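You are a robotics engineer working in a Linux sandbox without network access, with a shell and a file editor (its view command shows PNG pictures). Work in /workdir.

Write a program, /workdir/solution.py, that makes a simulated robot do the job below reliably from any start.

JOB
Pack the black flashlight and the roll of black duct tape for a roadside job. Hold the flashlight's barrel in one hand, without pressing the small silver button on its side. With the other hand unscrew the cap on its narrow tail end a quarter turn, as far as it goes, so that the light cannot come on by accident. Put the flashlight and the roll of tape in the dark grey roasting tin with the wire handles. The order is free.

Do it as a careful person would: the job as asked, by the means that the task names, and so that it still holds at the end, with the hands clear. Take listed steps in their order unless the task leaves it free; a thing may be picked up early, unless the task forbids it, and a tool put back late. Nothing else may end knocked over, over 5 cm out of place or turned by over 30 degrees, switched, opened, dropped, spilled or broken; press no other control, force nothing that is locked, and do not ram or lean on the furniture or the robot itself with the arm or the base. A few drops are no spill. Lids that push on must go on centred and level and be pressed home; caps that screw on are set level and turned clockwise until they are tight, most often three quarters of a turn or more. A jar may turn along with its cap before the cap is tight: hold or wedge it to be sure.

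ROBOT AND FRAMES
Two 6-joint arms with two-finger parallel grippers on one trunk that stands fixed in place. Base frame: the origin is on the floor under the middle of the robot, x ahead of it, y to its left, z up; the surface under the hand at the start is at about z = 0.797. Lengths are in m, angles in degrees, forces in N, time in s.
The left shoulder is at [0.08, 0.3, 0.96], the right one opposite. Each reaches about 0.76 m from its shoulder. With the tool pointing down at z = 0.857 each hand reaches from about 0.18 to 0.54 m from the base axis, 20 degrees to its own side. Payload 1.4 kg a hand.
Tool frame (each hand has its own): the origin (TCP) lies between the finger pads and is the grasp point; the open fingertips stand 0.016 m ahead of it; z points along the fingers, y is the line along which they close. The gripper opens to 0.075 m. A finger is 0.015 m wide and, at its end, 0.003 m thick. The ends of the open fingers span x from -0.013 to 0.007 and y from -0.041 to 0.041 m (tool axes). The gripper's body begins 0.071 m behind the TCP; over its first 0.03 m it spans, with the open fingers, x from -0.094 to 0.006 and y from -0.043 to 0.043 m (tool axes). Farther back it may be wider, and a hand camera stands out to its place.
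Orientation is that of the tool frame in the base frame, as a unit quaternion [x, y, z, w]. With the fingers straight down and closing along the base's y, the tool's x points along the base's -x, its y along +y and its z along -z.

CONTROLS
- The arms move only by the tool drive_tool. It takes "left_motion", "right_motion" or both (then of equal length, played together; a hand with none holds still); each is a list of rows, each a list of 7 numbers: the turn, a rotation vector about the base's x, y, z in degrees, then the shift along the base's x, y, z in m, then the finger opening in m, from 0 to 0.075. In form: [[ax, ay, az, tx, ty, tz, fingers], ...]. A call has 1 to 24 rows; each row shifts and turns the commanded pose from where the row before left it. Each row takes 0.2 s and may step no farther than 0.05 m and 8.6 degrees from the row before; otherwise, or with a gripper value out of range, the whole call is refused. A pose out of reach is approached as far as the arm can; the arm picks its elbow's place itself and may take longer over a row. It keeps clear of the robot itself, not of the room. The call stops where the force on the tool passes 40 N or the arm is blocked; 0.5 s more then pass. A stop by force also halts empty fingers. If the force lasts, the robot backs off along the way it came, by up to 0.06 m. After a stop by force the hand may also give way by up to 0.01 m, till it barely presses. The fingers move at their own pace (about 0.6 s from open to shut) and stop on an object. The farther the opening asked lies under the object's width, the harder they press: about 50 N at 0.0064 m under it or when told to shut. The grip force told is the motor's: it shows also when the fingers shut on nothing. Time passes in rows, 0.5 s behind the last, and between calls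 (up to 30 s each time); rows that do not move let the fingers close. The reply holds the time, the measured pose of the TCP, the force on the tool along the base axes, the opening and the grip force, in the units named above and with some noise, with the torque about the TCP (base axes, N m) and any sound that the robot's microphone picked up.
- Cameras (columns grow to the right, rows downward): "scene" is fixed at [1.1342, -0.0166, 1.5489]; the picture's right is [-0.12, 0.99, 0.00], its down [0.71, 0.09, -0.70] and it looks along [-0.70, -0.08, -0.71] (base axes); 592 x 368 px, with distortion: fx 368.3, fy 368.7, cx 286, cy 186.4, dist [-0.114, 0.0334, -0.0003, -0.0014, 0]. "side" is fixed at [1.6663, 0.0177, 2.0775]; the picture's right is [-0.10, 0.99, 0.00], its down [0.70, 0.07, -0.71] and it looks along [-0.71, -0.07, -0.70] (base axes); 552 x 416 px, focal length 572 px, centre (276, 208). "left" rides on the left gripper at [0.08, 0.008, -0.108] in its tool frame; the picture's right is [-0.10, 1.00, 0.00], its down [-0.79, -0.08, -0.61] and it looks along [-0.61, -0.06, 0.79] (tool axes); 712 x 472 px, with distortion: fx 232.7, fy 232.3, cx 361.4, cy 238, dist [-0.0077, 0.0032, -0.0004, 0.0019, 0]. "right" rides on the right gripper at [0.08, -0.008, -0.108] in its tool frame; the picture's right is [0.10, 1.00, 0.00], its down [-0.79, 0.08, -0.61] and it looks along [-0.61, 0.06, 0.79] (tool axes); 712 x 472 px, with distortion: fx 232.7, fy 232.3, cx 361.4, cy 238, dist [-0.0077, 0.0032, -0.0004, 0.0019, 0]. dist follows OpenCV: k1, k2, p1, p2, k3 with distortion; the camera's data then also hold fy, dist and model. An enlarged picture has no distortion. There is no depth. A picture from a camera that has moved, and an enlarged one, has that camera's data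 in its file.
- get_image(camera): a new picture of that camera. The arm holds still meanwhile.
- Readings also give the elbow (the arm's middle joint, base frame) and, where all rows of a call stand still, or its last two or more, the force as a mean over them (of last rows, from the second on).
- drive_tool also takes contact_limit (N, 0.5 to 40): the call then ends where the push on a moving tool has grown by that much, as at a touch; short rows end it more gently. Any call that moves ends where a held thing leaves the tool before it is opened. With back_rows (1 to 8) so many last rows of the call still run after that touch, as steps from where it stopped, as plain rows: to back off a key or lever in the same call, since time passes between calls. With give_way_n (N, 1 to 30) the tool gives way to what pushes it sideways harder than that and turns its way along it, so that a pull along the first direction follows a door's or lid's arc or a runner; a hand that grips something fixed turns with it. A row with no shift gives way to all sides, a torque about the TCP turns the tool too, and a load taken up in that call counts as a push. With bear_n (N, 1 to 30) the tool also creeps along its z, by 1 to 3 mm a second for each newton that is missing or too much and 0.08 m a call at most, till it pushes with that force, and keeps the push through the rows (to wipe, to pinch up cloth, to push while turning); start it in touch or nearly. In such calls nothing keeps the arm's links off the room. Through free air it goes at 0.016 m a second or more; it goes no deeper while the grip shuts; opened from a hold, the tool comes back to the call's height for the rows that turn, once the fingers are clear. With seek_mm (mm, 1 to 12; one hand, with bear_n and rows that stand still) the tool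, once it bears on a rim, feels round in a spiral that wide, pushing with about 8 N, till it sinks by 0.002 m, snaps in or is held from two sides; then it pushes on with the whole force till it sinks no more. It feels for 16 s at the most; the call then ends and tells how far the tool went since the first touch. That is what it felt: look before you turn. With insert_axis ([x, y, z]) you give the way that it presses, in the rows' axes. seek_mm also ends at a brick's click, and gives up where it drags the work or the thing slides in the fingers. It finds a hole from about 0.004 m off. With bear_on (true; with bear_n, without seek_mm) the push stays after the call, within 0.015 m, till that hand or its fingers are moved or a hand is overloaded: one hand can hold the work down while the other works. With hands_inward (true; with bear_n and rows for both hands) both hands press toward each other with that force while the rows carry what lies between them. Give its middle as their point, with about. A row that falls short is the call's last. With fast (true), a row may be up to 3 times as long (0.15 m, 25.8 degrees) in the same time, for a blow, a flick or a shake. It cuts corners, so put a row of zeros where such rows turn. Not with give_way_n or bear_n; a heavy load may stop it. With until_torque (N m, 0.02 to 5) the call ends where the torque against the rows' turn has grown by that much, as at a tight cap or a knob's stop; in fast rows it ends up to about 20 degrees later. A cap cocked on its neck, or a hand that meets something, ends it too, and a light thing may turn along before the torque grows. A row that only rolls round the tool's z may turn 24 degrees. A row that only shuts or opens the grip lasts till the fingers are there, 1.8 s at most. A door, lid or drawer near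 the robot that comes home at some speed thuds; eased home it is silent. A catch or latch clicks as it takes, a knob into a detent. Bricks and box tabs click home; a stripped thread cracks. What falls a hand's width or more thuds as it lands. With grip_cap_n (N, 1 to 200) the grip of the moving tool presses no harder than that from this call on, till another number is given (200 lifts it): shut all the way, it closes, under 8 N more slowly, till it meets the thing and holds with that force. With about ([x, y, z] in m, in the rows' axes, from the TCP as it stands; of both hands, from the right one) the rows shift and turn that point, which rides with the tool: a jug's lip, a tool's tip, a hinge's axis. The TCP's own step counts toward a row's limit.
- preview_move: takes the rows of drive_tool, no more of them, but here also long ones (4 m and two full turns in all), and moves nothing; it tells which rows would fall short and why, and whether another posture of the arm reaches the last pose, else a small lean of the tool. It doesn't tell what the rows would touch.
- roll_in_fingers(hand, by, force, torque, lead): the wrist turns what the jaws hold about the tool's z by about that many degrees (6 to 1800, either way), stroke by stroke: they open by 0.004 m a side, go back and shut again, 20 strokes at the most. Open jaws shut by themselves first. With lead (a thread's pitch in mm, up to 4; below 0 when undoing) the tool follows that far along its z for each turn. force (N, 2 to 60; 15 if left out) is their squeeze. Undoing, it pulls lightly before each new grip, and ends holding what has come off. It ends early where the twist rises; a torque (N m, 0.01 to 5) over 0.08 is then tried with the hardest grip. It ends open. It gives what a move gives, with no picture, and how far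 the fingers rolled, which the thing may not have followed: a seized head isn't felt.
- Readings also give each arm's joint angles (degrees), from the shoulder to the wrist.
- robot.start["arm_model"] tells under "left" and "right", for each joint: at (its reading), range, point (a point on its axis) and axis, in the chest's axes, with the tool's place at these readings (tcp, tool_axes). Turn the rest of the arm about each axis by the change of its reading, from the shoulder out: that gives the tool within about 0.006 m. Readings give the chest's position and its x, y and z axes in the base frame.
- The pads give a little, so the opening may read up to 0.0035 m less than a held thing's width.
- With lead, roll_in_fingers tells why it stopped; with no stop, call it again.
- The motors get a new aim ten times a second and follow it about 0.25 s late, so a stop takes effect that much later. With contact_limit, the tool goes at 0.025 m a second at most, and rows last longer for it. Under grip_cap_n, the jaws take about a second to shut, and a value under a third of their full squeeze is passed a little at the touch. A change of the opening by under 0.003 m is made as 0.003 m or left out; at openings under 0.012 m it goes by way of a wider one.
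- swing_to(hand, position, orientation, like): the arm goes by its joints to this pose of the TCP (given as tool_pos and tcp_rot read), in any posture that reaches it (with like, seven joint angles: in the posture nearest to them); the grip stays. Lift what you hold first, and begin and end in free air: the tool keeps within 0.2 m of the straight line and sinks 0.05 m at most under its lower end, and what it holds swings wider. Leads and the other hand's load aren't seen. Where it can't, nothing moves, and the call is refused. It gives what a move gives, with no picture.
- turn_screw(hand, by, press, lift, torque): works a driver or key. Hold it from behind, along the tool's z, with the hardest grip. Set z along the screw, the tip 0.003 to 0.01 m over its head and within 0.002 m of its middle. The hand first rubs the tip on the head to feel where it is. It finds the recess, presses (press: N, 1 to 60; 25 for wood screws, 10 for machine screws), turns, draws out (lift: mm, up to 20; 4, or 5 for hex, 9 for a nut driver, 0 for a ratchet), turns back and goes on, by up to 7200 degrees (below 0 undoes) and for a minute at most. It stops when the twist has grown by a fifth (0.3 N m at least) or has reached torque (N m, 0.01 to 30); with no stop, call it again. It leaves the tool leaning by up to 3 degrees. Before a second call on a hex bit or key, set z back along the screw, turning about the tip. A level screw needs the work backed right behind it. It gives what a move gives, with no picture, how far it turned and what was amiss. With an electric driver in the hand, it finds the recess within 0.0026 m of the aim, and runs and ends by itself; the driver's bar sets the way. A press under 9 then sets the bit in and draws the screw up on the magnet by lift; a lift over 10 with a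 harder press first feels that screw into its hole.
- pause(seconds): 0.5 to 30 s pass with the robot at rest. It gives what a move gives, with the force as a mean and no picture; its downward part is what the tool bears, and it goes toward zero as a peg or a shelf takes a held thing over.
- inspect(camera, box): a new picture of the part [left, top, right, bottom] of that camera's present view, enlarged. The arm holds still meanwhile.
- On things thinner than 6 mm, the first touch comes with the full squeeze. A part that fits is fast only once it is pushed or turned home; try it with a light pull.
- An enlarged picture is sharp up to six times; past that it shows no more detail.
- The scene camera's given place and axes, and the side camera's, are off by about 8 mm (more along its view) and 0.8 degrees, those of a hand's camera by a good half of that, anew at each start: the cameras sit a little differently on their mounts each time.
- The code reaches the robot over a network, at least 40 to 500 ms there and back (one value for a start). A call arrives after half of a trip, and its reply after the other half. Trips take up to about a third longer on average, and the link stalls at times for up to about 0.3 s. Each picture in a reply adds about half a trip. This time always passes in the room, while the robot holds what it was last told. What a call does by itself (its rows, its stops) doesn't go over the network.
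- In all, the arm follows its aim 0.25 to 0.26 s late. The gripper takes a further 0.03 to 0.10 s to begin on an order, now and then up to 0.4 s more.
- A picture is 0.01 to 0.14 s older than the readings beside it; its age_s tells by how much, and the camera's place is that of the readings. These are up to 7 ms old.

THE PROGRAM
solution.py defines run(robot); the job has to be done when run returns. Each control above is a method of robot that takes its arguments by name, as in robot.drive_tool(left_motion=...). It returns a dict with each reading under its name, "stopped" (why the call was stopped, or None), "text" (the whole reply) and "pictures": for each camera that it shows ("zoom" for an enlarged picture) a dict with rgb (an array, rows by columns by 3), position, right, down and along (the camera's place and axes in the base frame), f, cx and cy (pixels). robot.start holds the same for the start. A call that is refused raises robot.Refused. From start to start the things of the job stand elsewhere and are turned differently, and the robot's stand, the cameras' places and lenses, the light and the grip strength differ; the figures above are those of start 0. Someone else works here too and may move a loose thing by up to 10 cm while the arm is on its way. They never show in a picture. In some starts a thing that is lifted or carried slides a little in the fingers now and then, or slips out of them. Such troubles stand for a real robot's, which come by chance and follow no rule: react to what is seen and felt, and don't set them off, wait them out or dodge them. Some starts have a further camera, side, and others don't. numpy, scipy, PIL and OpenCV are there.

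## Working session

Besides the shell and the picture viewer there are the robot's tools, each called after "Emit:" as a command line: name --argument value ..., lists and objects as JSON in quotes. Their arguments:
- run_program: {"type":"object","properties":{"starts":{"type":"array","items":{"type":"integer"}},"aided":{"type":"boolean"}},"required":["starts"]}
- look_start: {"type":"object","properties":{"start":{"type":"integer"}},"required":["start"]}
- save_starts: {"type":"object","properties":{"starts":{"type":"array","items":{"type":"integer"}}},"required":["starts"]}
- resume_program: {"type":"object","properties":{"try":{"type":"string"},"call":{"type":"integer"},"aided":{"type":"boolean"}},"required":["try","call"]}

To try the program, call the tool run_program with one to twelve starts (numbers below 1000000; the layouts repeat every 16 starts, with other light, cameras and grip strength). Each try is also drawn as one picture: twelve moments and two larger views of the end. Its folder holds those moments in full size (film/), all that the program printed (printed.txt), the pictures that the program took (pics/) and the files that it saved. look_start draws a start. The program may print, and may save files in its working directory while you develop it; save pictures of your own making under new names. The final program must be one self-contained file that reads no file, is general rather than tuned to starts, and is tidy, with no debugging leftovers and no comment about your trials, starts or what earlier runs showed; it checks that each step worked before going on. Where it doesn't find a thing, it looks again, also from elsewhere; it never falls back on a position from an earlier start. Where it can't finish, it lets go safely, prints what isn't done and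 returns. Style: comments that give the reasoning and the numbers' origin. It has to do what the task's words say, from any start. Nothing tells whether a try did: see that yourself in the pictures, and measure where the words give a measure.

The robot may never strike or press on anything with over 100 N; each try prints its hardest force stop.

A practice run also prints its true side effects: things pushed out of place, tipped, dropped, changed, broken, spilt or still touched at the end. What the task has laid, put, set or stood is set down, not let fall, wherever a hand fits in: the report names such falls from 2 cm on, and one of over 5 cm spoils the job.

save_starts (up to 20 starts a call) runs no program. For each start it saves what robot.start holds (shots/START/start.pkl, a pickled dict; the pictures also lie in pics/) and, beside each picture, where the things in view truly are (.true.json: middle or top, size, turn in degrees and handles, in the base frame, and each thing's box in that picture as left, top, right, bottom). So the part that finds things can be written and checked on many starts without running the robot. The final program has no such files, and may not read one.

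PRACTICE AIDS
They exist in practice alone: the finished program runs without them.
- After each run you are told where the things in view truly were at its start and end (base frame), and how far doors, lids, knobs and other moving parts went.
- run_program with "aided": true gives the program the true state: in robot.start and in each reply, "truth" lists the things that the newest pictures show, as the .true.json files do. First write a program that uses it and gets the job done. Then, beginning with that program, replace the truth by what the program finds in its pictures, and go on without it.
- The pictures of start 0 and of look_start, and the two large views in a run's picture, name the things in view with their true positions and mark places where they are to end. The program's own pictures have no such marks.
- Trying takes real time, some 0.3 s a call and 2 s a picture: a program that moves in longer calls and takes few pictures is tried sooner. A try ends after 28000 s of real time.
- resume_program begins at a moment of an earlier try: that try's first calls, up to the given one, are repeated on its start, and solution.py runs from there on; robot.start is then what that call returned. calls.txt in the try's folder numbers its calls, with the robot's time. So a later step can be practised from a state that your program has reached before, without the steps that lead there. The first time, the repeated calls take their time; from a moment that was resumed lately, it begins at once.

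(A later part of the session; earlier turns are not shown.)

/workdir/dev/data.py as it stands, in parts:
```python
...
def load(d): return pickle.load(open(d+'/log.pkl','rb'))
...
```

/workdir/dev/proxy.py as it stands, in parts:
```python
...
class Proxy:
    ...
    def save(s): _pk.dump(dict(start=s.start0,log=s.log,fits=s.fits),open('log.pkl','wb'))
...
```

View /workdir/runs/023_start108/film.png

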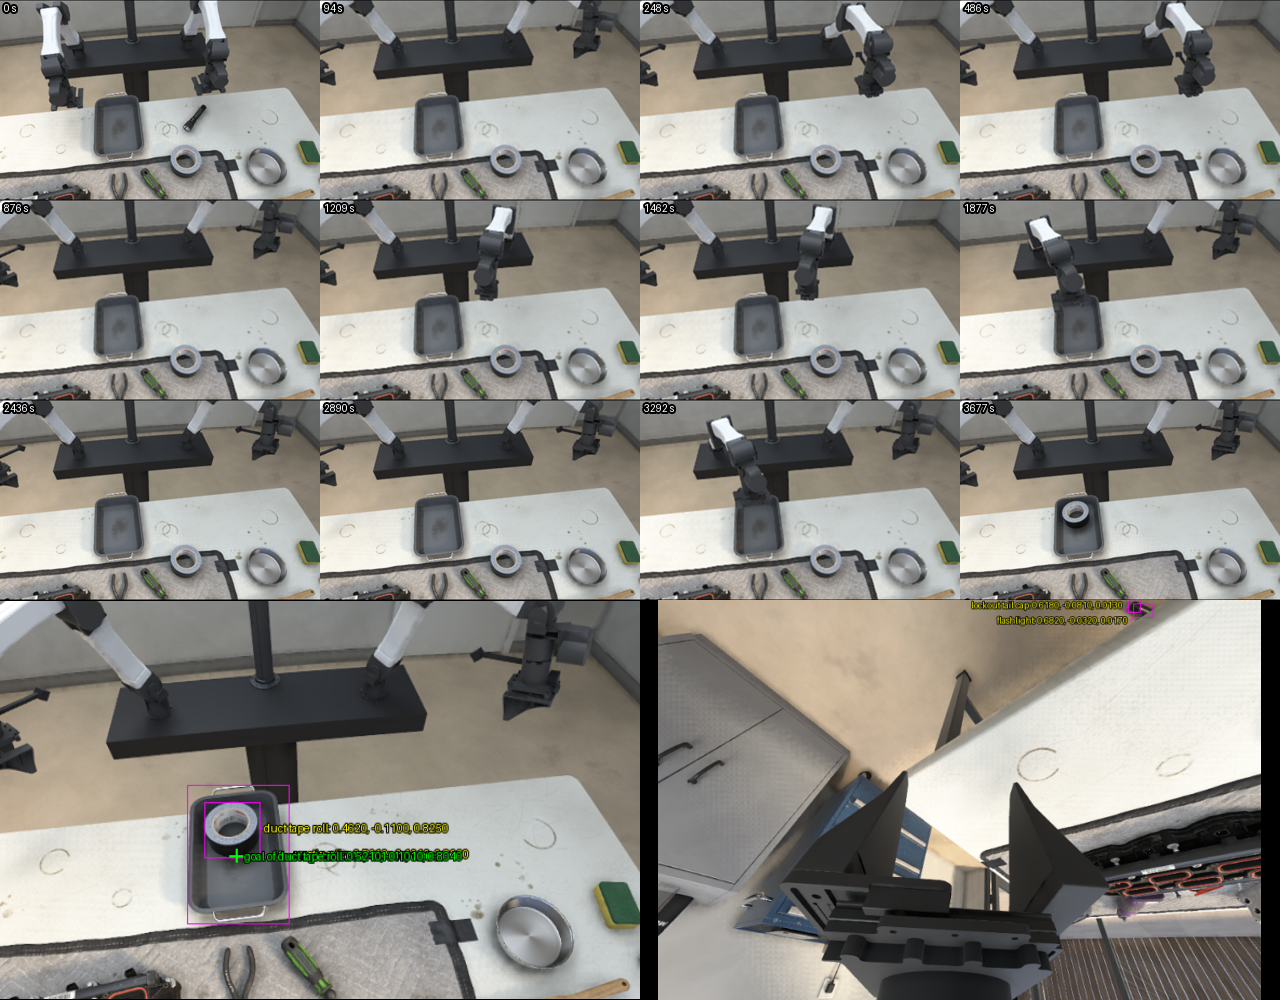

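```bash
cd /workdir; head -75 runs/023_start108/calls.txt | cut -c1-200; ls runs/023_start108/pics | head -60 | tr '\n' ' '
```

```text
1 0.9 s drive_tool
2 3.5 s drive_tool
3 4.4 s drive_tool
4 7.2 s drive_tool
5 7.3 s get_image
6 11.2 s inspect
7 21.6 s inspect
8 22.3 s inspect
9 23.0 s inspect
10 26.1 s inspect
11 33.4 s drive_tool
12 34.3 s drive_tool
13 35.3 s drive_tool
14 35.4 s get_image
15 37.5 s drive_tool
16 38.3 s drive_tool
17 38.4 s get_image
18 39.6 s drive_tool
19 40.4 s drive_tool
20 41.3 s drive_tool
21 42.1 s drive_tool
22 42.2 s get_image
23 43.5 s drive_tool
24 44.3 s drive_tool
25 45.1 s drive_tool
26 45.9 s drive_tool
27 46.7 s drive_tool
28 47.5 s drive_tool
29 48.5 s drive_tool
30 50.1 s drive_tool
31 51.5 s drive_tool
32 51.6 s get_image
33 55.4 s drive_tool
34 56.2 s drive_tool
35 59.4 s drive_tool
36 59.5 s get_image
37 63.0 s inspect
38 71.6 s inspect
39 71.9 s inspect
40 72.3 s inspect
41 82.8 s inspect
42 83.2 s inspect
43 83.6 s inspect
44 84.1 s inspect
45 84.9 s inspect
46 85.0 s get_image
47 93.6 s inspect
48 93.9 s inspect
49 94.2 s inspect
50 94.6 s inspect
51 105.2 s inspect
52 105.7 s inspect
53 106.1 s inspect
54 106.5 s inspect
55 110.0 s drive_tool
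56 110.1 s get_image
57 121.3 s inspect
58 121.8 s inspect
59 122.3 s inspect
60 132.3 s inspect
61 132.7 s inspect
62 133.2 s inspect
63 137.1 s drive_tool
64 141.2 s drive_tool
65 141.3 s get_image
66 152.8 s inspect
67 153.3 s inspect
68 162.7 s inspect
69 163.3 s inspect
70 167.8 s drive_tool
71 171.8 s drive_tool
72 171.9 s get_image
73 185.7 s inspect
74 186.2 s inspect
75 186.9 s inspect
000_left.json 000_left.png 000_right.json 000_right.png 000_scene.json 000_scene.png 000_side.json 000_side.png 006_scene.json 006_scene.png 007_zoom.json 007_zoom.png 008_zoom.json 008_zoom.png 010_zoom.json 010_zoom.png 011_zoom.json 011_zoom.png 012_zoom.json 012_zoom.png 017_left.json 017_left.png 020_left.json 020_left.png 026_left.json 026_left.png 038_left.json 038_left.png 043_scene.json 043_scene.png 044_zoom.json 044_zoom.png 045_zoom.json 045_zoom.png 047_zoom.json 047_zoom.png 048_zoom.json 048_zoom.png 049_zoom.json 049_zoom.png 051_zoom.json 051_zoom.png 052_zoom.json 052_zoom.png 053_zoom.json 053_zoom.png 054_zoom.json 054_zoom.png 055_side.json 055_side.png 056_zoom.json 056_zoom.png 058_zoom.json 058_zoom.png 059_zoom.json 059_zoom.png 060_zoom.json 060_zoom.png 061_zoom.json 061_zoom.png 
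```

```bash
cd /workdir; cat src/40_arm.py src/50_table.py
```

```text
# -------------------------------------------------------------------- arms

class Trouble(Exception):
    """A step did not work. The hands let go, and the job goes on from a new look."""


class Link:
    """The robot, with its newest readings."""

    def __init__(self, robot):
        self.robot, self.reading = robot, robot.start

    def drive(self, **arguments):
        self.reading = self.robot.drive_tool(**arguments)
        return self.reading

    def picture(self, camera, box=None):
        if box is None:
            return self.robot.get_image(camera=camera)["pictures"][camera]
        return self.robot.inspect(camera=camera, box=[int(side) for side in box])["pictures"]["zoom"]


def steps(poses):
    """The rows (turn, shift) that lead through these poses."""
    return [np.r_[rotvec(b.R @ a.R.T), b.p - a.p] for a, b in zip(poses, poses[1:])]


class Arm:
    """One arm. The joints are soft, so every move is reckoned from where the tool is read
    to be: what the arm sagged or trailed before is then carried along as a correction."""

    def __init__(self, link, side, fallen):
        self.link, self.side, self.fallen = link, side, fallen
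        start = link.robot.start
        self.kin = Kinematics(start["arm_model"][side], np.array(start["chest position"]))
        outward = np.sign(self.kin.base[1])
        # Swung 45 degrees out and raised, the arm hides none of the work.
        self.aside = Pose([0.33, outward * 0.56, TABLE + 0.19], tool_axes(outward * 45, 15))
        self.mount = None           # the camera in the tool's frame
        self.opening = OPEN
        self.load, self.held = None, None       # the thing in hand, and its pose in the tool's frame

    @property
    def pose(self):
        read = self.link.reading
        return Pose(read[self.side + "_tool_pos"],
                    Rotation.from_quat(read[self.side + "_tcp_rot"]).as_matrix())

    @property
    def width(self):
        return self.link.reading[self.side + "_gripper_width"]

    def points(self):
        """The hand and its load, in the tool's frame."""
        load = [self.held(part[::3]) for part in self.load.parts] if self.load else []
        return np.vstack([hand_points(self.width)] + load)

    def view(self, picture=None):
        """A view of the hand's camera, placed by the tool's reading, with the hand masked.
        What it finds is right in relation to the fingers, however far off the reading is."""
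        view = View(picture or self.link.picture(self.side), self.pose @ self.mount)
        for part in hand_parts(self.width):
            view.hide(self.pose(part), 0.002)
        return view

    def raised(self, pose, height):
        """The pose, lifted until hand and load are at least this high over the table."""
        return pose.shifted(Z * max(0.0, TABLE + height - pose(self.points())[:, 2].min()))

    def calibrate(self, picture):
        """Finds the camera's true place from the open fingertips in its picture. The given
        place is off by some 5 mm and half a degree."""
        view = View(picture)
        tool, quality = view.search(Fingers(), [self.pose], 0.016, [0.006] * 3 + [0.6] * 3, 0.8)[0]
        self.mount = (tool if quality > 0.8 else self.pose).inv() @ view.pose
        return quality > 0.8

    def check_load(self, told=False):
        if self.load and (told or self.width < self.load.widths[0] / 2):
            thing, self.load = self.load, None
            self.fallen[thing] = self.pose.p
            raise Trouble("the %s slipped out of the fingers" % thing.name)

    def drive(self, rows, **options):
        """Plays rows of (turn, shift). False if the arm's reach ended them early."""
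        rows = [[float(value) for value in row] + [float(self.opening)] for row in rows]
        for first in range(0, len(rows), 24):
            reply = self.link.drive(**{self.side + "_motion": rows[first:first + 24]}, **options)
            self.check_load("left the tool" in reply["text"])
            if reply["stopped"] and "until_torque" not in options:
                raise Trouble("the %s arm was stopped: %s" % (self.side, reply["stopped"]))
            if reply["stopped"] or "out of reach" in reply["text"]:
                return False
        return True

    def leaned(self, pose):
        """The pose, leaned toward or away from the shoulder as far as the joints need it."""
        across = np.cross(Z, pose.p - self.kin.base)
        leans = np.arange(-30, 46, 1.5)
        poses = stack(pose.turned(across, -lean) for lean in leans)
        return poses[np.argmax(np.minimum(self.kin.slack(poses), 5.0) - 0.02 * np.abs(leans))]

    def path(self, start, goal, step=0.035):
        """Poses from start to goal, eased at both ends. The tool keeps to the straight line
        and turns as its joints would, which keeps the wrist inside its range; it leans where
        the line would leave the arm's reach."""
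        q0, q1 = self.kin.joints(start)[0], self.kin.joints(goal)[0]
        count = max(norm(goal.p - start.p) / step, norm(rotvec(goal.R @ start.R.T)) / 7.0)
        count = max(1, int(np.ceil(count)) + 2 * (count > 1.0))
        least = min(2.0, self.kin.slack(start), self.kin.slack(goal))
        while True:
            pace = np.minimum(np.minimum(np.arange(1, count + 1), np.arange(count, 0, -1)), 2.5)
            poses = [start]
            for t in np.cumsum(pace)[:-1] / pace.sum():
                pose = Pose(start.p + t * (goal.p - start.p), self.kin.chain(q0 + t * (q1 - q0))[0].R)
                poses.append(pose if self.kin.slack(pose) >= least else self.leaned(pose))
            poses.append(goal)
            rows = np.array(steps(poses))
            # A row may turn by 8.6 degrees and shift by 0.05 m at the most.
            if norm(rows[:, :3]).max() <= 8.4 and norm(rows[:, 3:]).max() <= 0.048:
                return poses
            if count > 72:
                raise Trouble("the %s arm has no smooth way there" % self.side)
            count += 1

    def move(self, goal, step=0.035, passes=3):
        """Friction may leave the tool 0.03 m short, so the rest of the way is asked for again."""
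        goal = self.leaned(goal)
        for _ in range(passes):
            if apart(self.pose, goal) > 0.012 or passes == 1:
                self.drive(steps(self.path(self.pose, goal, step)))

    def settle(self, goal, within=0.0015):
        """Takes out what friction and sag have left of the way to goal."""
        goal = self.leaned(goal)
        for _ in range(3):
            miss, twist = goal.p - self.pose.p, rotvec(goal.R @ self.pose.R.T)
            if norm(miss) < within and norm(twist) < 1.5:
                break
            self.drive([np.r_[np.clip(0.8 * twist, -4, 4), np.clip(0.8 * miss, -0.012, 0.012)]])

    def sink(self, goal, depth, up=Z):
        """Sinks to `depth` under the goal, keeping over it. True if something stopped the tool
        before that. The force reading is mostly friction, but the arm gives some 2 mm a newton,
        so a lag of 7 mm is a gentle touch. In long steps the joints' friction alone causes up
        to twice that, and more at first, while they reverse."""
        lag, first = 0.0, dot(self.pose.p - goal.p, up)
        while (height := dot(self.pose.p - goal.p, up)) > 0.001 - depth:
            down, near = np.clip(0.5 * height, 0.0035, 0.012), height < 0.008
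            miss = goal.p + height * up - self.pose.p
            sideways = np.clip(0.5 * miss, -0.003, 0.003) * (not near or lag < 0.003)
            self.drive([[0.0, 0.0, 0.0, *(sideways - down * up)]])
            sunk = height - dot(self.pose.p - goal.p, up)
            lag = 0.0 if sunk > 0.6 * down else lag + down - max(sunk, 0.0)
            if lag > (0.007 if near else 0.015 if first - height > 0.012 else 0.03):
                self.drive([[0.0, 0.0, 0.0, *((min(lag, 0.04) - 0.002) * up)]])
                return True
        return False

    def roll(self, degrees, **options):
        """Rolls about the tool's z. Gives the angle made, and whether the call was stopped."""
        before, count = self.pose, int(np.ceil(abs(degrees) / 5))
        whole = self.drive([np.r_[before.R[:, 2] * degrees / count, 0.0, 0.0, 0.0]] * count, **options)
        return rotvec(before.R.T @ self.pose.R)[2], not whole

    def fingers(self, opening, force=200.0):
        """Moves the fingers; they squeeze with `force` at the most."""
        self.opening = opening
        self.drive([np.zeros(6)], grip_cap_n=force)


# ---------------------------------------------------------------- planning

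STRIP = (0.405, 0.625)      # x of the bare table: from under the hands' start to the tool mat
STROKE = (-105, -45)        # rolls on the cap: before it the hands meet, after it the wrist ends


def both(a, b):
    """The score for two things that both have to work: the worse one counts most."""
    return np.minimum(a, b) * (0.8 + 0.2 * np.clip(np.maximum(a, b), 0.0, 1.0))


def alike(tin, before):
    """Both ends of the tin look the same. This is its pose that heads the same way as before."""
    return tin.turned(tin.R[:, 2], 180 * (dot(tin.R[:, 0], before.R[:, 0]) < 0))


def on_cap(roll, back=0.0):
    """The tool on the flashlight's cap, from behind and along its axis. The tips reach
    0.015 m onto the cap, which is 0.02 m long. At roll 0 its camera is beside the other hand."""
    return Pose([Flashlight.TAIL - 0.001 - back, 0.0, 0.0], np.column_stack([Z, -Y, X]) @ turn(Z, roll))


def frees_cap(grips):
    """Rates grips on the flashlight by how well they leave the cap to the other hand: on the
    barrel's middle, the fingers' wide side toward the head, and little tilted."""
    along, tilt = grips.p[:, 0], np.degrees(np.arcsin(grips.R[:, 0, 2]))
    return np.min([(along + 0.042) / 0.012, (-0.008 - along) / 0.008, (24 - tilt) / 14,
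                   (tilt + 20) / 14, -grips.R[:, 0, 0] * 1.1, np.ones(len(along))], axis=0)


def in_hole(arm, tape):
    """The tool with its shut fingers hooked behind the near wall of the roll of tape: as
    steep and as deep as the arm's reach allows, with the camera kept off the table."""
    azimuth = heading(tape.p - arm.kin.base)
    tilts, depths, _ = box(np.arange(25, 67, 1.5), np.arange(0.008, 0.025, 0.002), [0]).T
    across = depths * np.tan(np.radians(tilts))
    axes = np.array([tool_axes(azimuth, tilt) for tilt in tilts])
    tips = (across - Tape.HOLE)[:, None] * level(azimuth) - depths[:, None] * Z
    tools = Pose(tape.p + tips - axes @ TIP, axes)
    q, spare = arm.kin.joints(tools)
    camera = tools(CAMERA)[..., 2].min(axis=1) - (tape.p[2] - Tape.HEIGHT)
    wrist = (arm.kin.limits[3, 1] - q[:, 3]) / 500          # half a degree counts as a millimetre
    room = np.min([spare, wrist, camera - 0.004, 0.058 - across], axis=0)
    return tools[np.argmax(100 * np.minimum(room, 0.012) + 12 * depths - 0.004 * tilts)]


class Table:
    """Where the things are, and which hand can take them where."""

    def __init__(self, arms):
        self.arms = arms
        self.poses = {}         # in the base frame
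        self.packed = {}        # of what lies in the tin, in the tin's frame
        self.doubted = {TIN, FLASHLIGHT, TAPE}          # what has to be looked for

    def note(self, thing, pose):
        """Records that a thing rests at about this pose."""
        pose = thing.laid(pose)
        self.doubted.discard(thing)
        if thing is TIN:
            pose = alike(pose, self.poses.get(TIN, pose))
            self.poses.update({other: pose @ inside for other, inside in self.packed.items()})
        elif TIN in self.poses and thing.flat(pose) and self.from_tin(pose.p) < -0.02:
            self.packed[thing] = self.poses[TIN].inv() @ pose
        else:
            self.packed.pop(thing, None)
        self.poses[thing] = pose

    def forget(self, thing):
        """The tin's last pose is kept, to tell its two ends apart when it is found again."""
        self.doubted.add(thing)
        if thing is not TIN:
            self.poses.pop(thing, None)
            self.packed.pop(thing, None)

    def from_tin(self, places):
        """Level distance from the tin's rim (below 0: within it)."""
        return TIN.outside(self.poses[TIN].inv()(places))

    def clearance(self, clouds, but):
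        """From each cloud of points to the nearest thing other than `but`."""
        return np.min([np.ones(clouds.shape[:-2])] + [thing.distance(pose.inv()(clouds)).min(axis=-1)
                       for thing, pose in self.poses.items() if thing is not but], axis=0)

    def ease(self, arm, tools, opening, thing):
        """Rates poses of the tool. Up to 1 is given for 14 degrees of play in the joints and
        0.014 m of room round the hand, which cover the arm's errors; tilt costs a little."""
        score = np.minimum(arm.kin.slack(tools), arm.kin.slack(tools.shifted(0.02 * Z))) / 14
        able = score > 0
        hands = tools[able](hand_points(opening))
        room = np.minimum(self.clearance(hands, thing), hands[..., 2].min(axis=-1) - TABLE + 0.018)
        score[able] = np.minimum(np.minimum(score[able], room / 0.014), 1.0)
        return score - 0.25 * np.arccos(np.clip(-tools.R[..., 2, 2], -1, 1))

    def grasps(self, arm, thing, poses, grips, opening):
        """For each pose of a thing and each grip: the tool's pose and its ease."""
        spins = stack(Pose(R=turn(Z, spin)) for spin in thing.spins)
        tools = poses[:, None, None] @ spins @ grips[:, None]
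        scores = self.ease(arm, tools, opening, thing)
        best = (*np.indices(scores.shape[:2]), scores.argmax(axis=2))
        return tools[best], scores[best]

    def tin_spots(self, thing):
        """Resting poses for a thing in the tin, each with a score for the room it leaves.
        The floor has room for both only with the flashlight aslant across one end. The walls
        slope and guide a thing in, so 4 mm more is counted there."""
        def spots(kind, xs, ys, yaws):
            poses = stack(TIN.floor(kind, spot, spot[2]) for spot in box(xs, ys, yaws))
            feet = poses(kind.foot[-4:] if kind is FLASHLIGHT else kind.foot)
            room = np.minimum(TIN.distance(feet), -TIN.outside(feet)).min(axis=1) + 0.004
            return poses[room > 0.005], room[room > 0.005]

        rolls, roll_room = spots(TAPE, np.arange(-0.068, 0.069, 0.004),
                                 np.arange(-0.02, 0.021, 0.004), [0])
        lights, light_room = spots(FLASHLIGHT, np.arange(-0.09, 0.091, 0.006),
                                   np.arange(-0.06, 0.061, 0.006), range(0, 360, 10))
        if thing is FLASHLIGHT and TAPE in self.packed:
            rolls, roll_room = stack([self.packed[TAPE]]), np.ones(1)
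        if thing is TAPE and FLASHLIGHT in self.packed:
            lights, light_room = stack([self.packed[FLASHLIGHT]]), np.ones(1)
        between = FLASHLIGHT.distance(lights.inv()(rolls.p - Z * Tape.HEIGHT)) - Tape.OUTER
        room = np.minimum(between, np.minimum(light_room[:, None], roll_room))
        poses, room = (rolls, room.max(axis=0)) if thing is TAPE else (lights, room.max(axis=1))
        best = np.argsort(-room)[:40 if thing is TAPE else 400]
        return self.poses[TIN] @ poses[best], np.minimum(room[best] / 0.015, 1.0)

    def table_spots(self, thing):
        """Resting poses on the bare strip of table, each with a score for the room round it."""
        yaws = range(0, 360, 15) if thing is FLASHLIGHT else [0]
        poses = stack(thing.lying(spot, spot[2]) for spot in
                      box(np.arange(0.46, 0.56, 0.02), np.arange(-0.3, 0.31, 0.02), yaws))
        feet = poses(thing.foot)
        strip = np.minimum(feet[..., 0] - STRIP[0], STRIP[1] - feet[..., 0]).min(axis=1)
        room = np.minimum(self.clearance(feet, thing) / 0.04, 0.7 + strip / 0.07)
        good = (room > 0.5) & (strip > 0)
        return poses[good], np.minimum(room[good], 1.0)

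    def placings(self, arm, thing, spots, grips):
        """For each spot and each grip: the tool's pose, and how good the whole is."""
        tools, scores = self.grasps(arm, thing, spots[0], grips, thing.widths[1] + 0.008)
        return tools, both(scores, spots[1][:, None])

    def route(self, thing, serves):
        """Plans how to get a thing into a hand for what is to follow; serves(arm, grips) tells
        how well each grip will do for that. Gives the plan's score, the arm, the tool's pose
        for picking the thing up (if it is not held yet), and the spots where it has first to
        be laid down for another grip (None if that is not needed)."""
        spots, room = self.table_spots(thing)
        onward = [both(self.grasps(arm, thing, spots, thing.grips, thing.opening)[1],
                       serves(arm, thing.grips)).max(axis=1) for arm in self.arms]
        relay, plans = (spots, both(room, np.max(onward, axis=0))), []
        for arm in [arm for arm in self.arms if arm.load is thing] or self.arms:
            if arm.load is thing:
                grips, tools, pick = stack([arm.held.inv()]), [None], np.ones(1)
            else:
                grips = thing.grips
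                tools, pick = (found[0] for found in self.grasps(
                    arm, thing, stack([self.poses[thing]]), grips, thing.opening))
            # Laying the thing down and taking it again has its own risks, so it scores less.
            relayed = 0.7 * self.placings(arm, thing, relay, grips)[1].max(axis=0)
            direct = np.minimum(serves(arm, grips), thing.firm(grips))
            for after, way in ((direct, None), (relayed, relay)):
                scores = both(pick, after)
                plans.append((scores.max(), arm, tools[scores.argmax()], way))
        return max(plans, key=lambda plan: plan[0])

    def station(self, holder, turner):
        """Where to hold the flashlight so that the other hand can come at its cap and roll
        through its stroke. Only with the head dipped and pointing away from that hand do both
        wrists stay within their range. The black cap also has to show against bare table."""
        places = box((0.42, 0.45, 0.48), (0.04, 0.1, 0.16), (0.905, 0.925, 0.945))
        axes = [turn(Z, way) @ turn(Y, dip) @ turn(X, spin)
                for way, dip, spin in box(range(30, 91, 10), (35, 42, 49, 56), range(-60, -14, 10))]
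        lights = stack(Pose(place, R) @ Pose(0.025 * X) for place in places for R in axes)
        holds = lights @ holder.held.inv()
        low = holds(holder.points())[..., 2].min(axis=1)
        scores = [self.ease(holder, holds, holder.width, FLASHLIGHT), (low - TABLE) / 0.03,
                  self.clearance(lights(FLASHLIGHT.parts[2]), FLASHLIGHT) / 0.03]
        scores += [self.ease(turner, lights @ on_cap(roll, back), OPEN, FLASHLIGHT)
                   for roll, back in [(STROKE[1], 0.1), (STROKE[1], 0.0), (STROKE[0], 0.0)]]
        tail = lights(Flashlight.TAIL * X)
        for back in (0.0, 0.08):
            ray = tail - (lights @ on_cap(STROKE[1], back) @ turner.mount).p
            behind = tail + ray * (TABLE - tail[:, 2:]) / np.minimum(ray[:, 2:], -0.01)
            room = np.minimum(self.clearance(behind[:, None], FLASHLIGHT), STRIP[1] - behind[:, 0])
            scores.append(0.45 + 0.5 * np.tanh(room / 0.05))
        best = np.argmax(np.min(scores, axis=0) + 0.05 * np.minimum(scores, 1.0).sum(axis=0))
        return holds[best], np.min(scores, axis=0)[best]

    def haul_goal(self, arm):
        """Where to draw the roll of tape: toward the arm's shoulder until it is 0.49 m from
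        there, or up to 20 degrees to one side of that if something is in the way."""
        tape = self.poses[TAPE]
        toward = (arm.kin.base - tape.p) * [1, 1, 0]
        angles = np.arange(-20, 21, 5)
        ways = level(heading(toward) + angles) * (norm(toward) - 0.49)
        swept = np.hstack([tape(TAPE.foot) + share * ways[:, None] for share in np.linspace(0, 1, 9)])
        room = np.minimum(self.clearance(swept, TAPE), 0.04)
        return tape.p + ways[np.argmax(room - 0.0002 * np.abs(angles))]
```

```bash
cd /workdir; python3 - <<'E'
from PIL import Image
import json
d='runs/023_start108/pics/'
ims=[Image.open(d+n+'.png').convert('RGB').resize((640,424)) for n in ('020_left','026_left','038_left','043_scene')]
W=Image.new('RGB',(1280,848))
for i,im in enumerate(ims): W.paste(im,((i%2)*640,(i//2)*424))
W.save('view/a108.png')
for n in ('026_left','038_left'): print(json.load(open(d+n+'.json')))
E
cat dev/mk.sh; cat dev/e4.py; sed -n 1,140p src/20_things.py
```

```text
{'position': [0.4509, 0.3234, 0.9243], 'right': [0.789, 0.614, 0.0215], 'down': [0.4419, -0.5916, 0.6744], 'along': [0.4269, -0.5226, -0.7381], 'f': 232.7, 'cx': 361.4, 'cy': 238.0, 'fy': 232.3, 'dist': [-0.0077, 0.0032, -0.0004, 0.0019, 0], 'model': 'radial', 'age_s': 0.039}
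{'position': [0.4484, 0.3256, 0.9568], 'right': [0.7912, 0.6111, 0.0231], 'down': [0.4392, -0.5942, 0.6738], 'along': [0.4255, -0.523, -0.7385], 'f': 232.7, 'cx': 361.4, 'cy': 238.0, 'fy': 232.3, 'dist': [-0.0077, 0.0032, -0.0004, 0.0019, 0], 'model': 'radial', 'age_s': 0.037}
#!/bin/bash
# mk.sh tail.py : the sources, the logging proxy and an experiment
cd /workdir; cat src/*.py dev/proxy.py "$1" > solution.py; python3 -m py_compile solution.py
_run=run
def run(robot):
    import traceback
    P=_P[0]=Proxy(robot)
    try: _run(P)
    except Exception as e:
        log(traceback.format_exc()); _pr('CRASH',repr(e),[ (f.name,f.lineno) for f in traceback.extract_tb(e.__traceback__)][-4:])
    finally: P.save()


# ------------------------------------------------------------------ shapes
# Sizes of the things and of the hand were measured in enlarged pictures.

TABLE = 0.797                 # the surface under the hands, as told
OPEN = 0.075                  # the gripper's full opening, as told

# Kinds of edge: what a picture does across them, going outward. The two numbers weigh the
# change in brightness and in blueness so that a clear edge comes to about 1.
DARK, LIGHT, BLUE, TAN = np.array([(2.5, 0.0), (-2.5, 0.0), (0.0, -12.0), (0.0, 8.0)])


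def ring(radius, z, half=(0.0, 0.0), count=48):
    """A level circle or, with `half`, a rectangle with rounded corners; anticlockwise."""
    around = level((np.arange(count) + 0.5) * 360.0 / count)[:, :2]
    return np.column_stack([radius * around + np.sign(around) * half, np.full(count, z)])


def box(xs, ys, zs):
    return np.array(list(itertools.product(xs, ys, zs)))


def dotted(line, step, closed=True):
    """Evenly spaced points along a line of points, and its direction at each."""
    line = np.vstack([line, line[:1]]) if closed else np.asarray(line, float)
    way = np.r_[0.0, np.cumsum(norm(np.diff(line, axis=0)))]
    marks = np.linspace(0.0, way[-1], max(2, int(way[-1] / step)) + 1)
    dots = np.column_stack([np.interp(marks, way, column) for column in line.T])
    return (dots[1:] + dots[:-1]) / 2, unit(np.diff(dots, axis=0))


def flatten(points, eye, along):
    """The points as a pinhole at `eye` sees them when it looks along `along`."""
    right = unit(np.cross(along, [0.36, 0.48, 0.8]))      # any direction square to the view
    rays = points - eye
    flat = np.column_stack([rays @ right, rays @ np.cross(right, along)])
    return (flat / np.maximum(rays @ along, 1e-3)[:, None]).astype(np.float32)


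def silhouette(cloud, eye, along):
    """Those points of a convex body that make its outline, anticlockwise."""
    return cloud[cv2.convexHull(flatten(cloud, eye, along), returnPoints=False)[:, 0]]


def beside(points, cloud, eye, along):
    """Which points lie outside a convex body's outline."""
    hull = cv2.convexHull(flatten(cloud, eye, along))[:, 0]
    sides, offsets = np.roll(hull, -1, axis=0) - hull, flatten(points, eye, along)[:, None] - hull
    return (sides[:, 0] * offsets[..., 1] < sides[:, 1] * offsets[..., 0]).any(axis=1)


def edges(*pieces):
    """Joins pieces of (points, directions, kind of edge) into three arrays."""
    return (np.vstack([piece[0] for piece in pieces]), np.vstack([piece[1] for piece in pieces]),
            np.vstack([np.broadcast_to(piece[2], (len(piece[0]), 2)) for piece in pieces]))


def beyond(points, half):
    """Level distance from a rectangle about the origin (below 0: inside)."""
    over = np.abs(points[..., :2]) - half
    return norm(np.maximum(over, 0.0)) + np.minimum(over.max(axis=-1), 0.0)


class Thing:
    """A rigid thing of known shape.

    rest       its frame when it lies on the table at the origin
    parts      convex point clouds that make up its body
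    yaws       the headings to try when searching for it
    gap        half the width of its narrowest even patch
    outline()  its edges from `eye` (own frame), anticlockwise, about `step` apart
    distance() from points (own frame) to it, as if it were solid down to the table
    and, if it is to be carried:
    foot       points round its edge
    leans      the tilts and headings to try when searching for it where it may have fallen
    grips      poses of the tool in its frame, and `spins`, the turns that leave it the same
    firm()     rates grips by how far the fingertips reach round it (1: as planned)
    opening    of the fingers on the way to a grip; widths: what they may read when they hold it
    """

    leans = ()

    def lying(self, xy, yaw=0.0):
        return Pose([xy[0], xy[1], TABLE], turn(Z, yaw)) @ self.rest

    def grounded(self, pose):
        """The pose, lifted or lowered until the thing touches the table."""
        return pose.shifted(Z * (TABLE - pose(np.vstack(self.parts))[:, 2].min()))

    def flat(self, pose):
        """The arms' readings may be 6 degrees off, so only twice that counts as leaning."""
        return len(self.leans) == 0 or dot(pose.R[:, 2], Z) > np.cos(np.radians(12))

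    def laid(self, pose):
        """The resting pose nearest to `pose`."""
        return self.lying(pose.p, heading(pose.R[:, 0])) if self.flat(pose) else self.grounded(pose)


class Flashlight(Thing):
    """Its x runs from tail to head. The cap is the last 0.02 m of the tail, the barrel runs
    from there to x = 0.005, and the button stands at x = 0.018."""

    name, yaws, gap, spins = "flashlight", range(0, 360, 10), 0.006, [0]
    TAIL, HEAD = -0.088, 0.068
    rest = Pose([0.0, 0.0, 0.0167], turn(Y, -2.4))          # the wider head props it up
    # It is glossy and mirrors the table along its edges, so it looks 0.8 mm thinner all round.
    parts = [np.vstack([ring(radius - 0.0008, x, count=36)[:, [2, 0, 1]] for x, radius in profile])
             for profile in ([(TAIL, 0.0115), (TAIL + 0.001, 0.0124), (0.02, 0.0119)],
                             [(0.005, 0.012), (0.012, 0.0139), (0.05, 0.0141)],
                             [(0.034, 0.0163), (0.044, 0.018), (HEAD, 0.0183)])]
    foot = dotted([(TAIL, -0.0125, 0), (HEAD, -0.0185, 0), (HEAD, 0.0185, 0), (TAIL, 0.0125, 0)],
                  0.012)[0]
    foot = np.vstack([foot, box([TAIL], (-0.0125, 0.0125), [0]), box([HEAD], (-0.0185, 0.0185), [0])])
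    # From above, with the tips down at the table. A pad is a triangle that spreads 0.025 m
    # to the tool's -x, so both ways round it stays 0.015 m short of the button.
    grips = stack([Pose([-0.026, 0.0, 0.001], tool_axes(0, tilt)) for tilt in (0, 7, 14, 21, 28)]
                  + [Pose([-0.014, 0.0, 0.001], tool_axes(180, tilt)) for tilt in (0, 7, 14, 21, 28)])
    opening, widths = 0.052, (0.019, 0.0275)
    leans = list(itertools.product((-35, -18, 18, 35), range(0, 360, 12)))

    def firm(self, grips):
        return (-grips(TIP)[..., 2] - 0.003) / 0.005

    def outline(self, eye, step):
        along = unit(-0.03 * X - eye)
        pieces = []
        for part in self.parts:
            points, ways = dotted(silhouette(part, eye, along), step)
            free = np.all([beside(points, other, eye, along)
                           for other in self.parts if other is not part], axis=0)
            # Any dark strip fits its sides, so its ends count three times.
            ends = free & ((points[:, 0] < self.TAIL + 0.002) | (points[:, 0] > self.HEAD - 0.001))
            size = 1.02 if norm(eye) > 0.6 else 1.0        # as enlarged pictures show it from afar
            pieces += [(size * points[some], ways[some], DARK) for some in (free, ends, ends)]
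        return edges(*pieces)

    def distance(self, points):
        radius = np.interp(points[..., 0], [0.0, 0.035], [0.0125, 0.0185])
        half = np.stack(np.broadcast_arrays((self.HEAD - self.TAIL) / 2, radius), axis=-1)
```

View /workdir/view/a108.png

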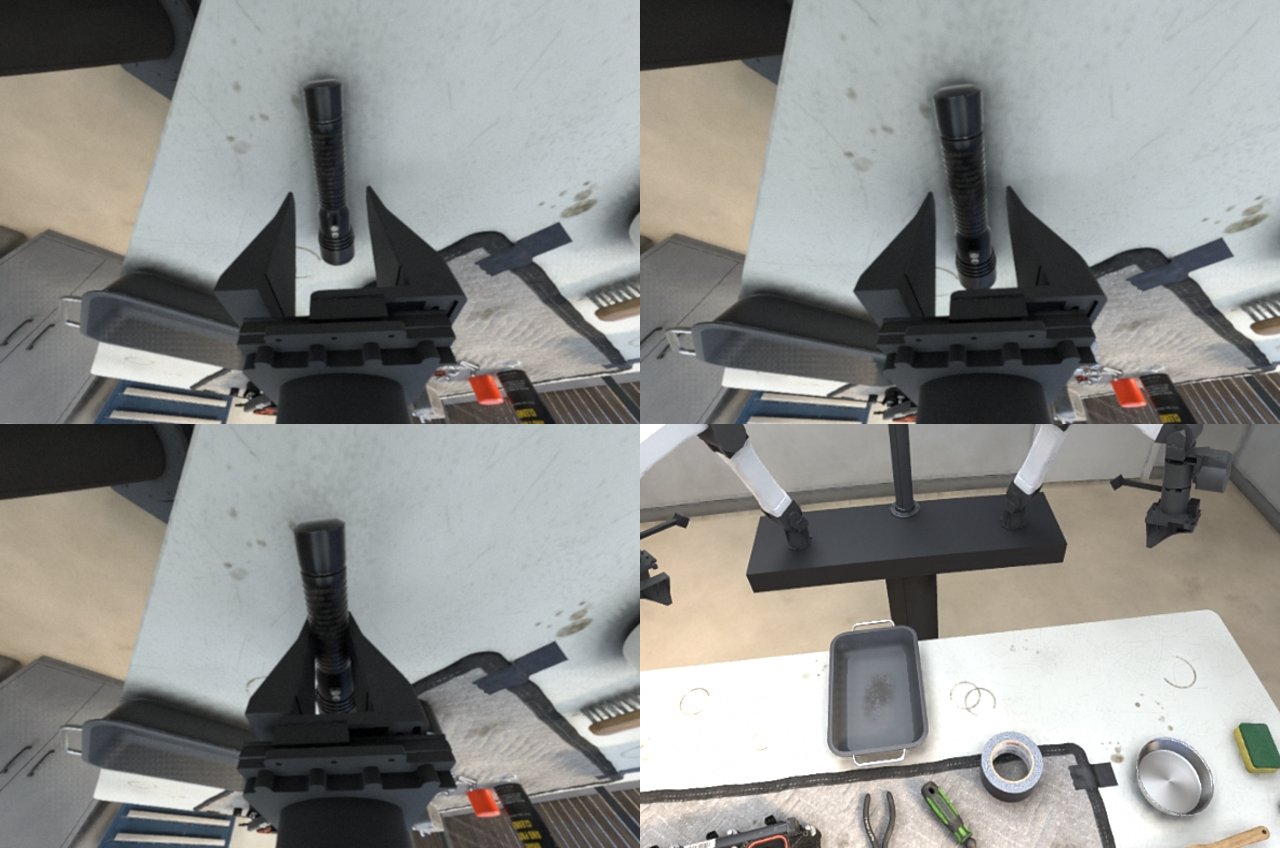

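```bash
cd /workdir; cat > solution.py <<'E'
def run(robot):
    print(robot.start["text"][:1500])
    for i in range(4):
        r=robot.get_image(camera="scene")
        print(r.get("time"), [(t.get("name"),t.get("middle")) for t in r.get("truth",[]) if 'flash' in str(t.get('name'))])
E
sed -n 140,290p src/20_things.py
```

```text
        half = np.stack(np.broadcast_arrays((self.HEAD - self.TAIL) / 2, radius), axis=-1)
        return np.maximum(beyond(points - X * (self.HEAD + self.TAIL) / 2, half),
                          points[..., 2] - radius)


class Tail(Flashlight):
    """The part of a held flashlight that stands clear of the fingers."""

    yaws = [0]

    def outline(self, eye, step):
        points, ways, kinds = super().outline(eye, step)
        return [part[points[:, 0] < -0.055] for part in (points, ways, kinds)]


class Tape(Thing):
    """Its origin is the middle of its top face, which is bluish, with a tan core."""

    name, yaws, gap, spins = "tape", [0], 0.004, range(0, 360, 15)
    OUTER, CORE, HOLE, HEIGHT = 0.0585, 0.0408, 0.038, 0.049
    rest = Pose([0.0, 0.0, HEIGHT + 0.001])
    parts = [np.vstack([ring(OUTER, 0.0), ring(OUTER, -HEIGHT)])]
    foot = ring(OUTER, -HEIGHT, count=24)
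    # The roll is wider than the gripper opens, so it is taken by its wall, with the tips
    # 0.028 m down. At 22 degrees of tilt the pads' triangles stand upright.
    grips = stack(Pose([-0.006, side * 0.047, -0.013], tool_axes(0, tilt))
                  for side in (-1, 1) for tilt in (12, 22, 30, 37))
    opening, widths = 0.046, (0.014, 0.032)
    leans = list(itertools.product((18, 35, 52, 70), range(0, 360, 24)))

    def firm(self, grips):
        return (-grips(TIP)[..., 2] - 0.009) / 0.008

    def outline(self, eye, step):
        points, ways = dotted(silhouette(self.parts[0], eye, unit(-0.02 * Z - eye)), 1.5 * step)
        side = points[:, 2] < -0.002
        pieces = [(points[side], ways[side], DARK)]
        if eye[2] > 0.01:
            top, ways = dotted(ring(self.OUTER, 0.0), 1.5 * step)
            near = dot(eye - top, top) > 0
            pieces += [(top, ways, np.where(near[:, None], LIGHT, BLUE)),
                       (*dotted(ring(self.CORE, 0.0), 1.5 * step), TAN)]
        return edges(*pieces)

    def distance(self, points):
        return np.maximum(norm(points[..., :2]) - self.OUTER, points[..., 2])


class Tin(Thing):
    """Its origin is the middle of its rim, and its x runs from handle to handle. RIM, FLOOR
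    and HANDLES are half lengths and half widths."""

    name, yaws, gap = "tin", range(0, 180, 5), 0.007
    HEIGHT, CORNER, LIP, DRAFT = 0.05, 0.036, 0.0085, 0.0115
    RIM, FLOOR, HANDLES = np.array([(0.1475, 0.1), (0.1275, 0.08), (0.17, 0.052)])
    rest = Pose([0.0, 0.0, HEIGHT])
    parts = [np.vstack([ring(CORNER, 0.0, RIM - CORNER), ring(CORNER, -0.004, RIM - CORNER),
                        ring(0.025, 0.002 - HEIGHT, FLOOR - 0.023)])]

    def outline(self, eye, step):
        if step > 0.005:        # in a coarse search it is just a dark patch
            return edges((*dotted(silhouette(self.parts[0], eye, -Z), 2.5 * step), DARK))
        return edges(*self.lip(eye)[:3])

    def lip(self, eye):
        """The foot fades into its shadow, so the rim's lip is used. It is darker than the
        table, and faintly lighter than the walls and the floor. Gives its outer edge on the
        far and on the near side, then its inner edge on the near and on the far side."""
        outer, ways = dotted(ring(self.CORNER, 0.0, self.RIM - self.CORNER), 0.006)
        outward = np.cross(ways, Z)
        inner, lean = outer - self.LIP * outward, dot(eye - outer, outward) / max(eye[2], 0.01)
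        far, near = lean < 0.45, lean > 0.65
        return [(outer[far], ways[far], DARK), (outer[near], ways[near], 2 * LIGHT),
                (inner[near], ways[near], 2 * DARK), (inner[~near], ways[~near], 2 * DARK)]

    def outside(self, points):
        """Level distance from the rim's outer edge (below 0: within it)."""
        return beyond(points, self.RIM - self.CORNER) - self.CORNER

    def distance(self, points):
        out, z = self.outside(points), points[..., 2]
        inner = -self.LIP - self.DRAFT * np.clip(-z / self.HEIGHT, 0.0, 1.0)
        handles = np.maximum(beyond(points, self.HANDLES), -0.004)
        return np.max([inner - out, np.minimum(out, handles), z], axis=0)

    def floor(self, thing, xy, yaw):
        """The pose, in the tin's frame, of a thing that lies on its floor (2 mm thick)."""
        return Pose([xy[0], xy[1], 0.002 - self.HEIGHT], turn(Z, yaw)) @ thing.rest


class Rim(Tin):
    """The tin in detail: both edges of its lip, and the glint along its wire handles."""

    gap = 0.002
    WIRE = np.array([(0.149, -0.049), (0.161, -0.048), (0.1655, -0.041),
                     (0.1655, 0.041), (0.161, 0.048), (0.149, 0.049)])

    def outline(self, eye, step):
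        pieces = self.lip(eye)
        for end in (1, -1):
            wire, ways = dotted(np.insert(end * self.WIRE, 2, -0.003, axis=1), 0.004, closed=False)
            across = 0.0015 * unit(np.cross(ways, eye - wire))
            pieces += [(wire - across, ways, DARK), (wire + across, ways, LIGHT)]
        return edges(*pieces)


class Fingers(Thing):
    """The open fingertips in the tool's frame, as the hand's own camera sees them; y is
    counted outward from a finger's pad."""

    gap = 0.003
    PAD = [(-0.027, 0, -0.011), (-0.020, 0, 0.0), (-0.011, 0, 0.011), (-0.005, 0, 0.0165),
           (0.005, 0, 0.0165)]
    BACK = [(0.006, 0.0025, 0.016), (0.006, 0.0065, -0.008), (0.006, 0.015, -0.029)]

    def outline(self, eye, step):
        pieces = []
        for line in (self.PAD, self.BACK):
            points, ways = dotted(np.array(line) + Y * OPEN / 2, step / 2, closed=False)
            pieces += [(points, -ways, DARK), (points * [1, -1, 1], ways * [1, -1, 1], DARK)]
        return edges(*pieces)


FLASHLIGHT, TAPE, TIN = Flashlight(), Tape(), Tin()

# The hand in the tool's frame. A finger's four long edges run from its tip to the body.
FINGER = np.array([[(0.006, 0, 0.016), (0.006, 0, -0.008), (0.006, 0, -0.06)],
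                   [(0.006, 0.003, 0.016), (0.006, 0.0065, -0.008), (0.006, 0.03, -0.06)],
                   [(-0.006, 0, 0.016), (-0.027, 0, -0.008), (-0.094, 0, -0.055)],
                   [(-0.006, 0.003, 0.016), (-0.027, 0.005, -0.008), (-0.094, 0.025, -0.06)]])
BODY = box((-0.094, 0.008), (-0.05, 0.05), (-0.06, -0.11))
CAMERA = box((0.072, 0.098), (-0.021, 0.021), (-0.104, -0.13))
TIP = FINGER[0, 0]


def hand_parts(opening):
    """Convex clouds of the two fingers and the body."""
    finger = FINGER.reshape(-1, 3) + Y * opening / 2
    return [finger, finger * [1, -1, 1], BODY]


def hand_points(opening):
    """Points on the hand that may meet something."""
    finger = np.vstack([FINGER[:, 0]] + [dotted(edge, 0.009, closed=False)[0] for edge in FINGER])
    finger = finger + Y * opening / 2
    body = dotted(BODY[[0, 2, 6, 4]], 0.025)[0]
    return np.vstack([finger, finger * [1, -1, 1], body, body - 0.05 * Z, CAMERA,
                      np.linspace([0.0, 0.0, -0.12], CAMERA.mean(axis=0), 6)])
```

Emit:
resume_program --try "023_start108" --call 33 --aided true

```text
start 108: the program ran to its end; ended at 56 s after 4 calls; force stops 0; side effects: flashlight on the floor; picture: runs/024_start108/film.png
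truly, at the start (base frame, m): flashlight middle [0.522, 0.238, 0.814], turned 45.0 degrees; lockout tail cap middle [0.466, 0.294, 0.81], turned to -0.0 degrees (shut 0.0, open 90.0); roasting tin middle [0.521, -0.101, 0.822], turned -179.0 degrees; duct tape roll middle [0.72, 0.15, 0.824], turned -90.0 degrees; near second captive bolt middle [0.784, -0.368, 0.842], slid to -0.0 (shut 0.0, open 0.01); near left captive bolt middle [0.792, -0.227, 0.847], slid to -0.0 (shut 0.0, open 0.01); rail bolt middle [0.82, -0.347, 0.853], turned -90.0 degrees; steel parts dish middle [0.79, 0.46, 0.818], turned -90.0 degrees; port gasket middle [0.831, -0.288, 0.869], turned -90.0 degrees
truly, at the end (base frame, m): flashlight middle [0.414, 0.088, 0.814], turned -137.0 degrees; lockout tail cap middle [0.361, 0.149, 0.808], turned to 0.0 degrees (shut 0.0, open 90.0); roasting tin middle [0.521, -0.101, 0.822], turned -179.0 degrees; duct tape roll middle [0.72, 0.15, 0.824], turned -90.0 degrees; trim clip tool middle [0.836, 0.048, 0.813], turned -90.0 degrees; steel parts dish middle [0.79, 0.46, 0.818], turned -90.0 degrees
truly, parts that move: lockout tail cap turns from 0 (shut) to 90 (open) degrees: -0 at the start, -0 to -0 on the way, 0 at the end; near second captive bolt slides from 0 (shut) to 10 (open) mm: -0 at the start, -0 to -0 on the way, -0 at the end; near left captive bolt slides from 0 (shut) to 10 (open) mm: -0 at the start, -0 to -0 on the way, -0 at the end
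time: 55.4
left_tool_pos: [0.4819, 0.2246, 0.882]
left_tcp_rot: [0.026, 0.99, -0.122, 0.065]
left_wrist_force: [-0.5, 0.2, -0.2]
left_ft_torque: [0.01, -0.01, 0.02]
left_gripper_width: 0.0
left_finger_force: 44.8
left_joint angles: [4.6, 39.3, 0.0, 74.4, 57.8, 76.5, 2.7]
left_elbow: [0.2463, 0.2851, 1.164]
right_tool_pos: [0.3319, -0.561, 0.9935]
right_tcp_rot: [0.375, 0.916, -0.054, 0.133]
right_wrist_force: [0.4, -0.6, 0.2]
right_ft_torque: [0.02, 0.01, 0.01]
right_gripper_width: 0.075
right_finger_force: 0.0
right_joint angles: [-43.8, 17.6, 0.0, 80.6, 65.3, 90.2, 0.7]
right_elbow: [0.1322, -0.369, 1.212]
left joints allow a turn about the tool's z of: [120.0, -120.0]
chest position: [-0.0001, 0.0001, 0.9601]
chest axes: [[1.0, 0.0, 0.0], [0.0, 1.0, 0.0], [0.0, 0.0, 1.0]]
heard: thud
stopped in row 8 (left hand): the held thing left the tool; the commanded pose is now the measured one
None [('flashlight', None)]
None [('flashlight', None)]
None [('flashlight', None)]
None [('flashlight', None)]
```

```bash
cd /workdir; ls runs/024_start108/pics; cat runs/024_start108/calls.txt | tail -6; python3 - <<'E'
from PIL import Image
import glob
fs=sorted(glob.glob('runs/024_start108/pics/*scene.png'))[-4:]
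W=Image.new('RGB',(1200,800))
for i,f in enumerate(fs): W.paste(Image.open(f).convert('RGB').crop((180,100,480,300)).resize((600,400)),((i%2)*600,(i//2)*400))
W.save('view/a108.png')
E
```

```text
042_scene.json
042_scene.png
043_scene.json
043_scene.png
044_scene.json
044_scene.png
045_scene.json
045_scene.png
32 51.6 s get_image
33 55.4 s drive_tool
34 55.5 s get_image
35 55.7 s get_image
36 55.9 s get_image
37 56.0 s get_image
```

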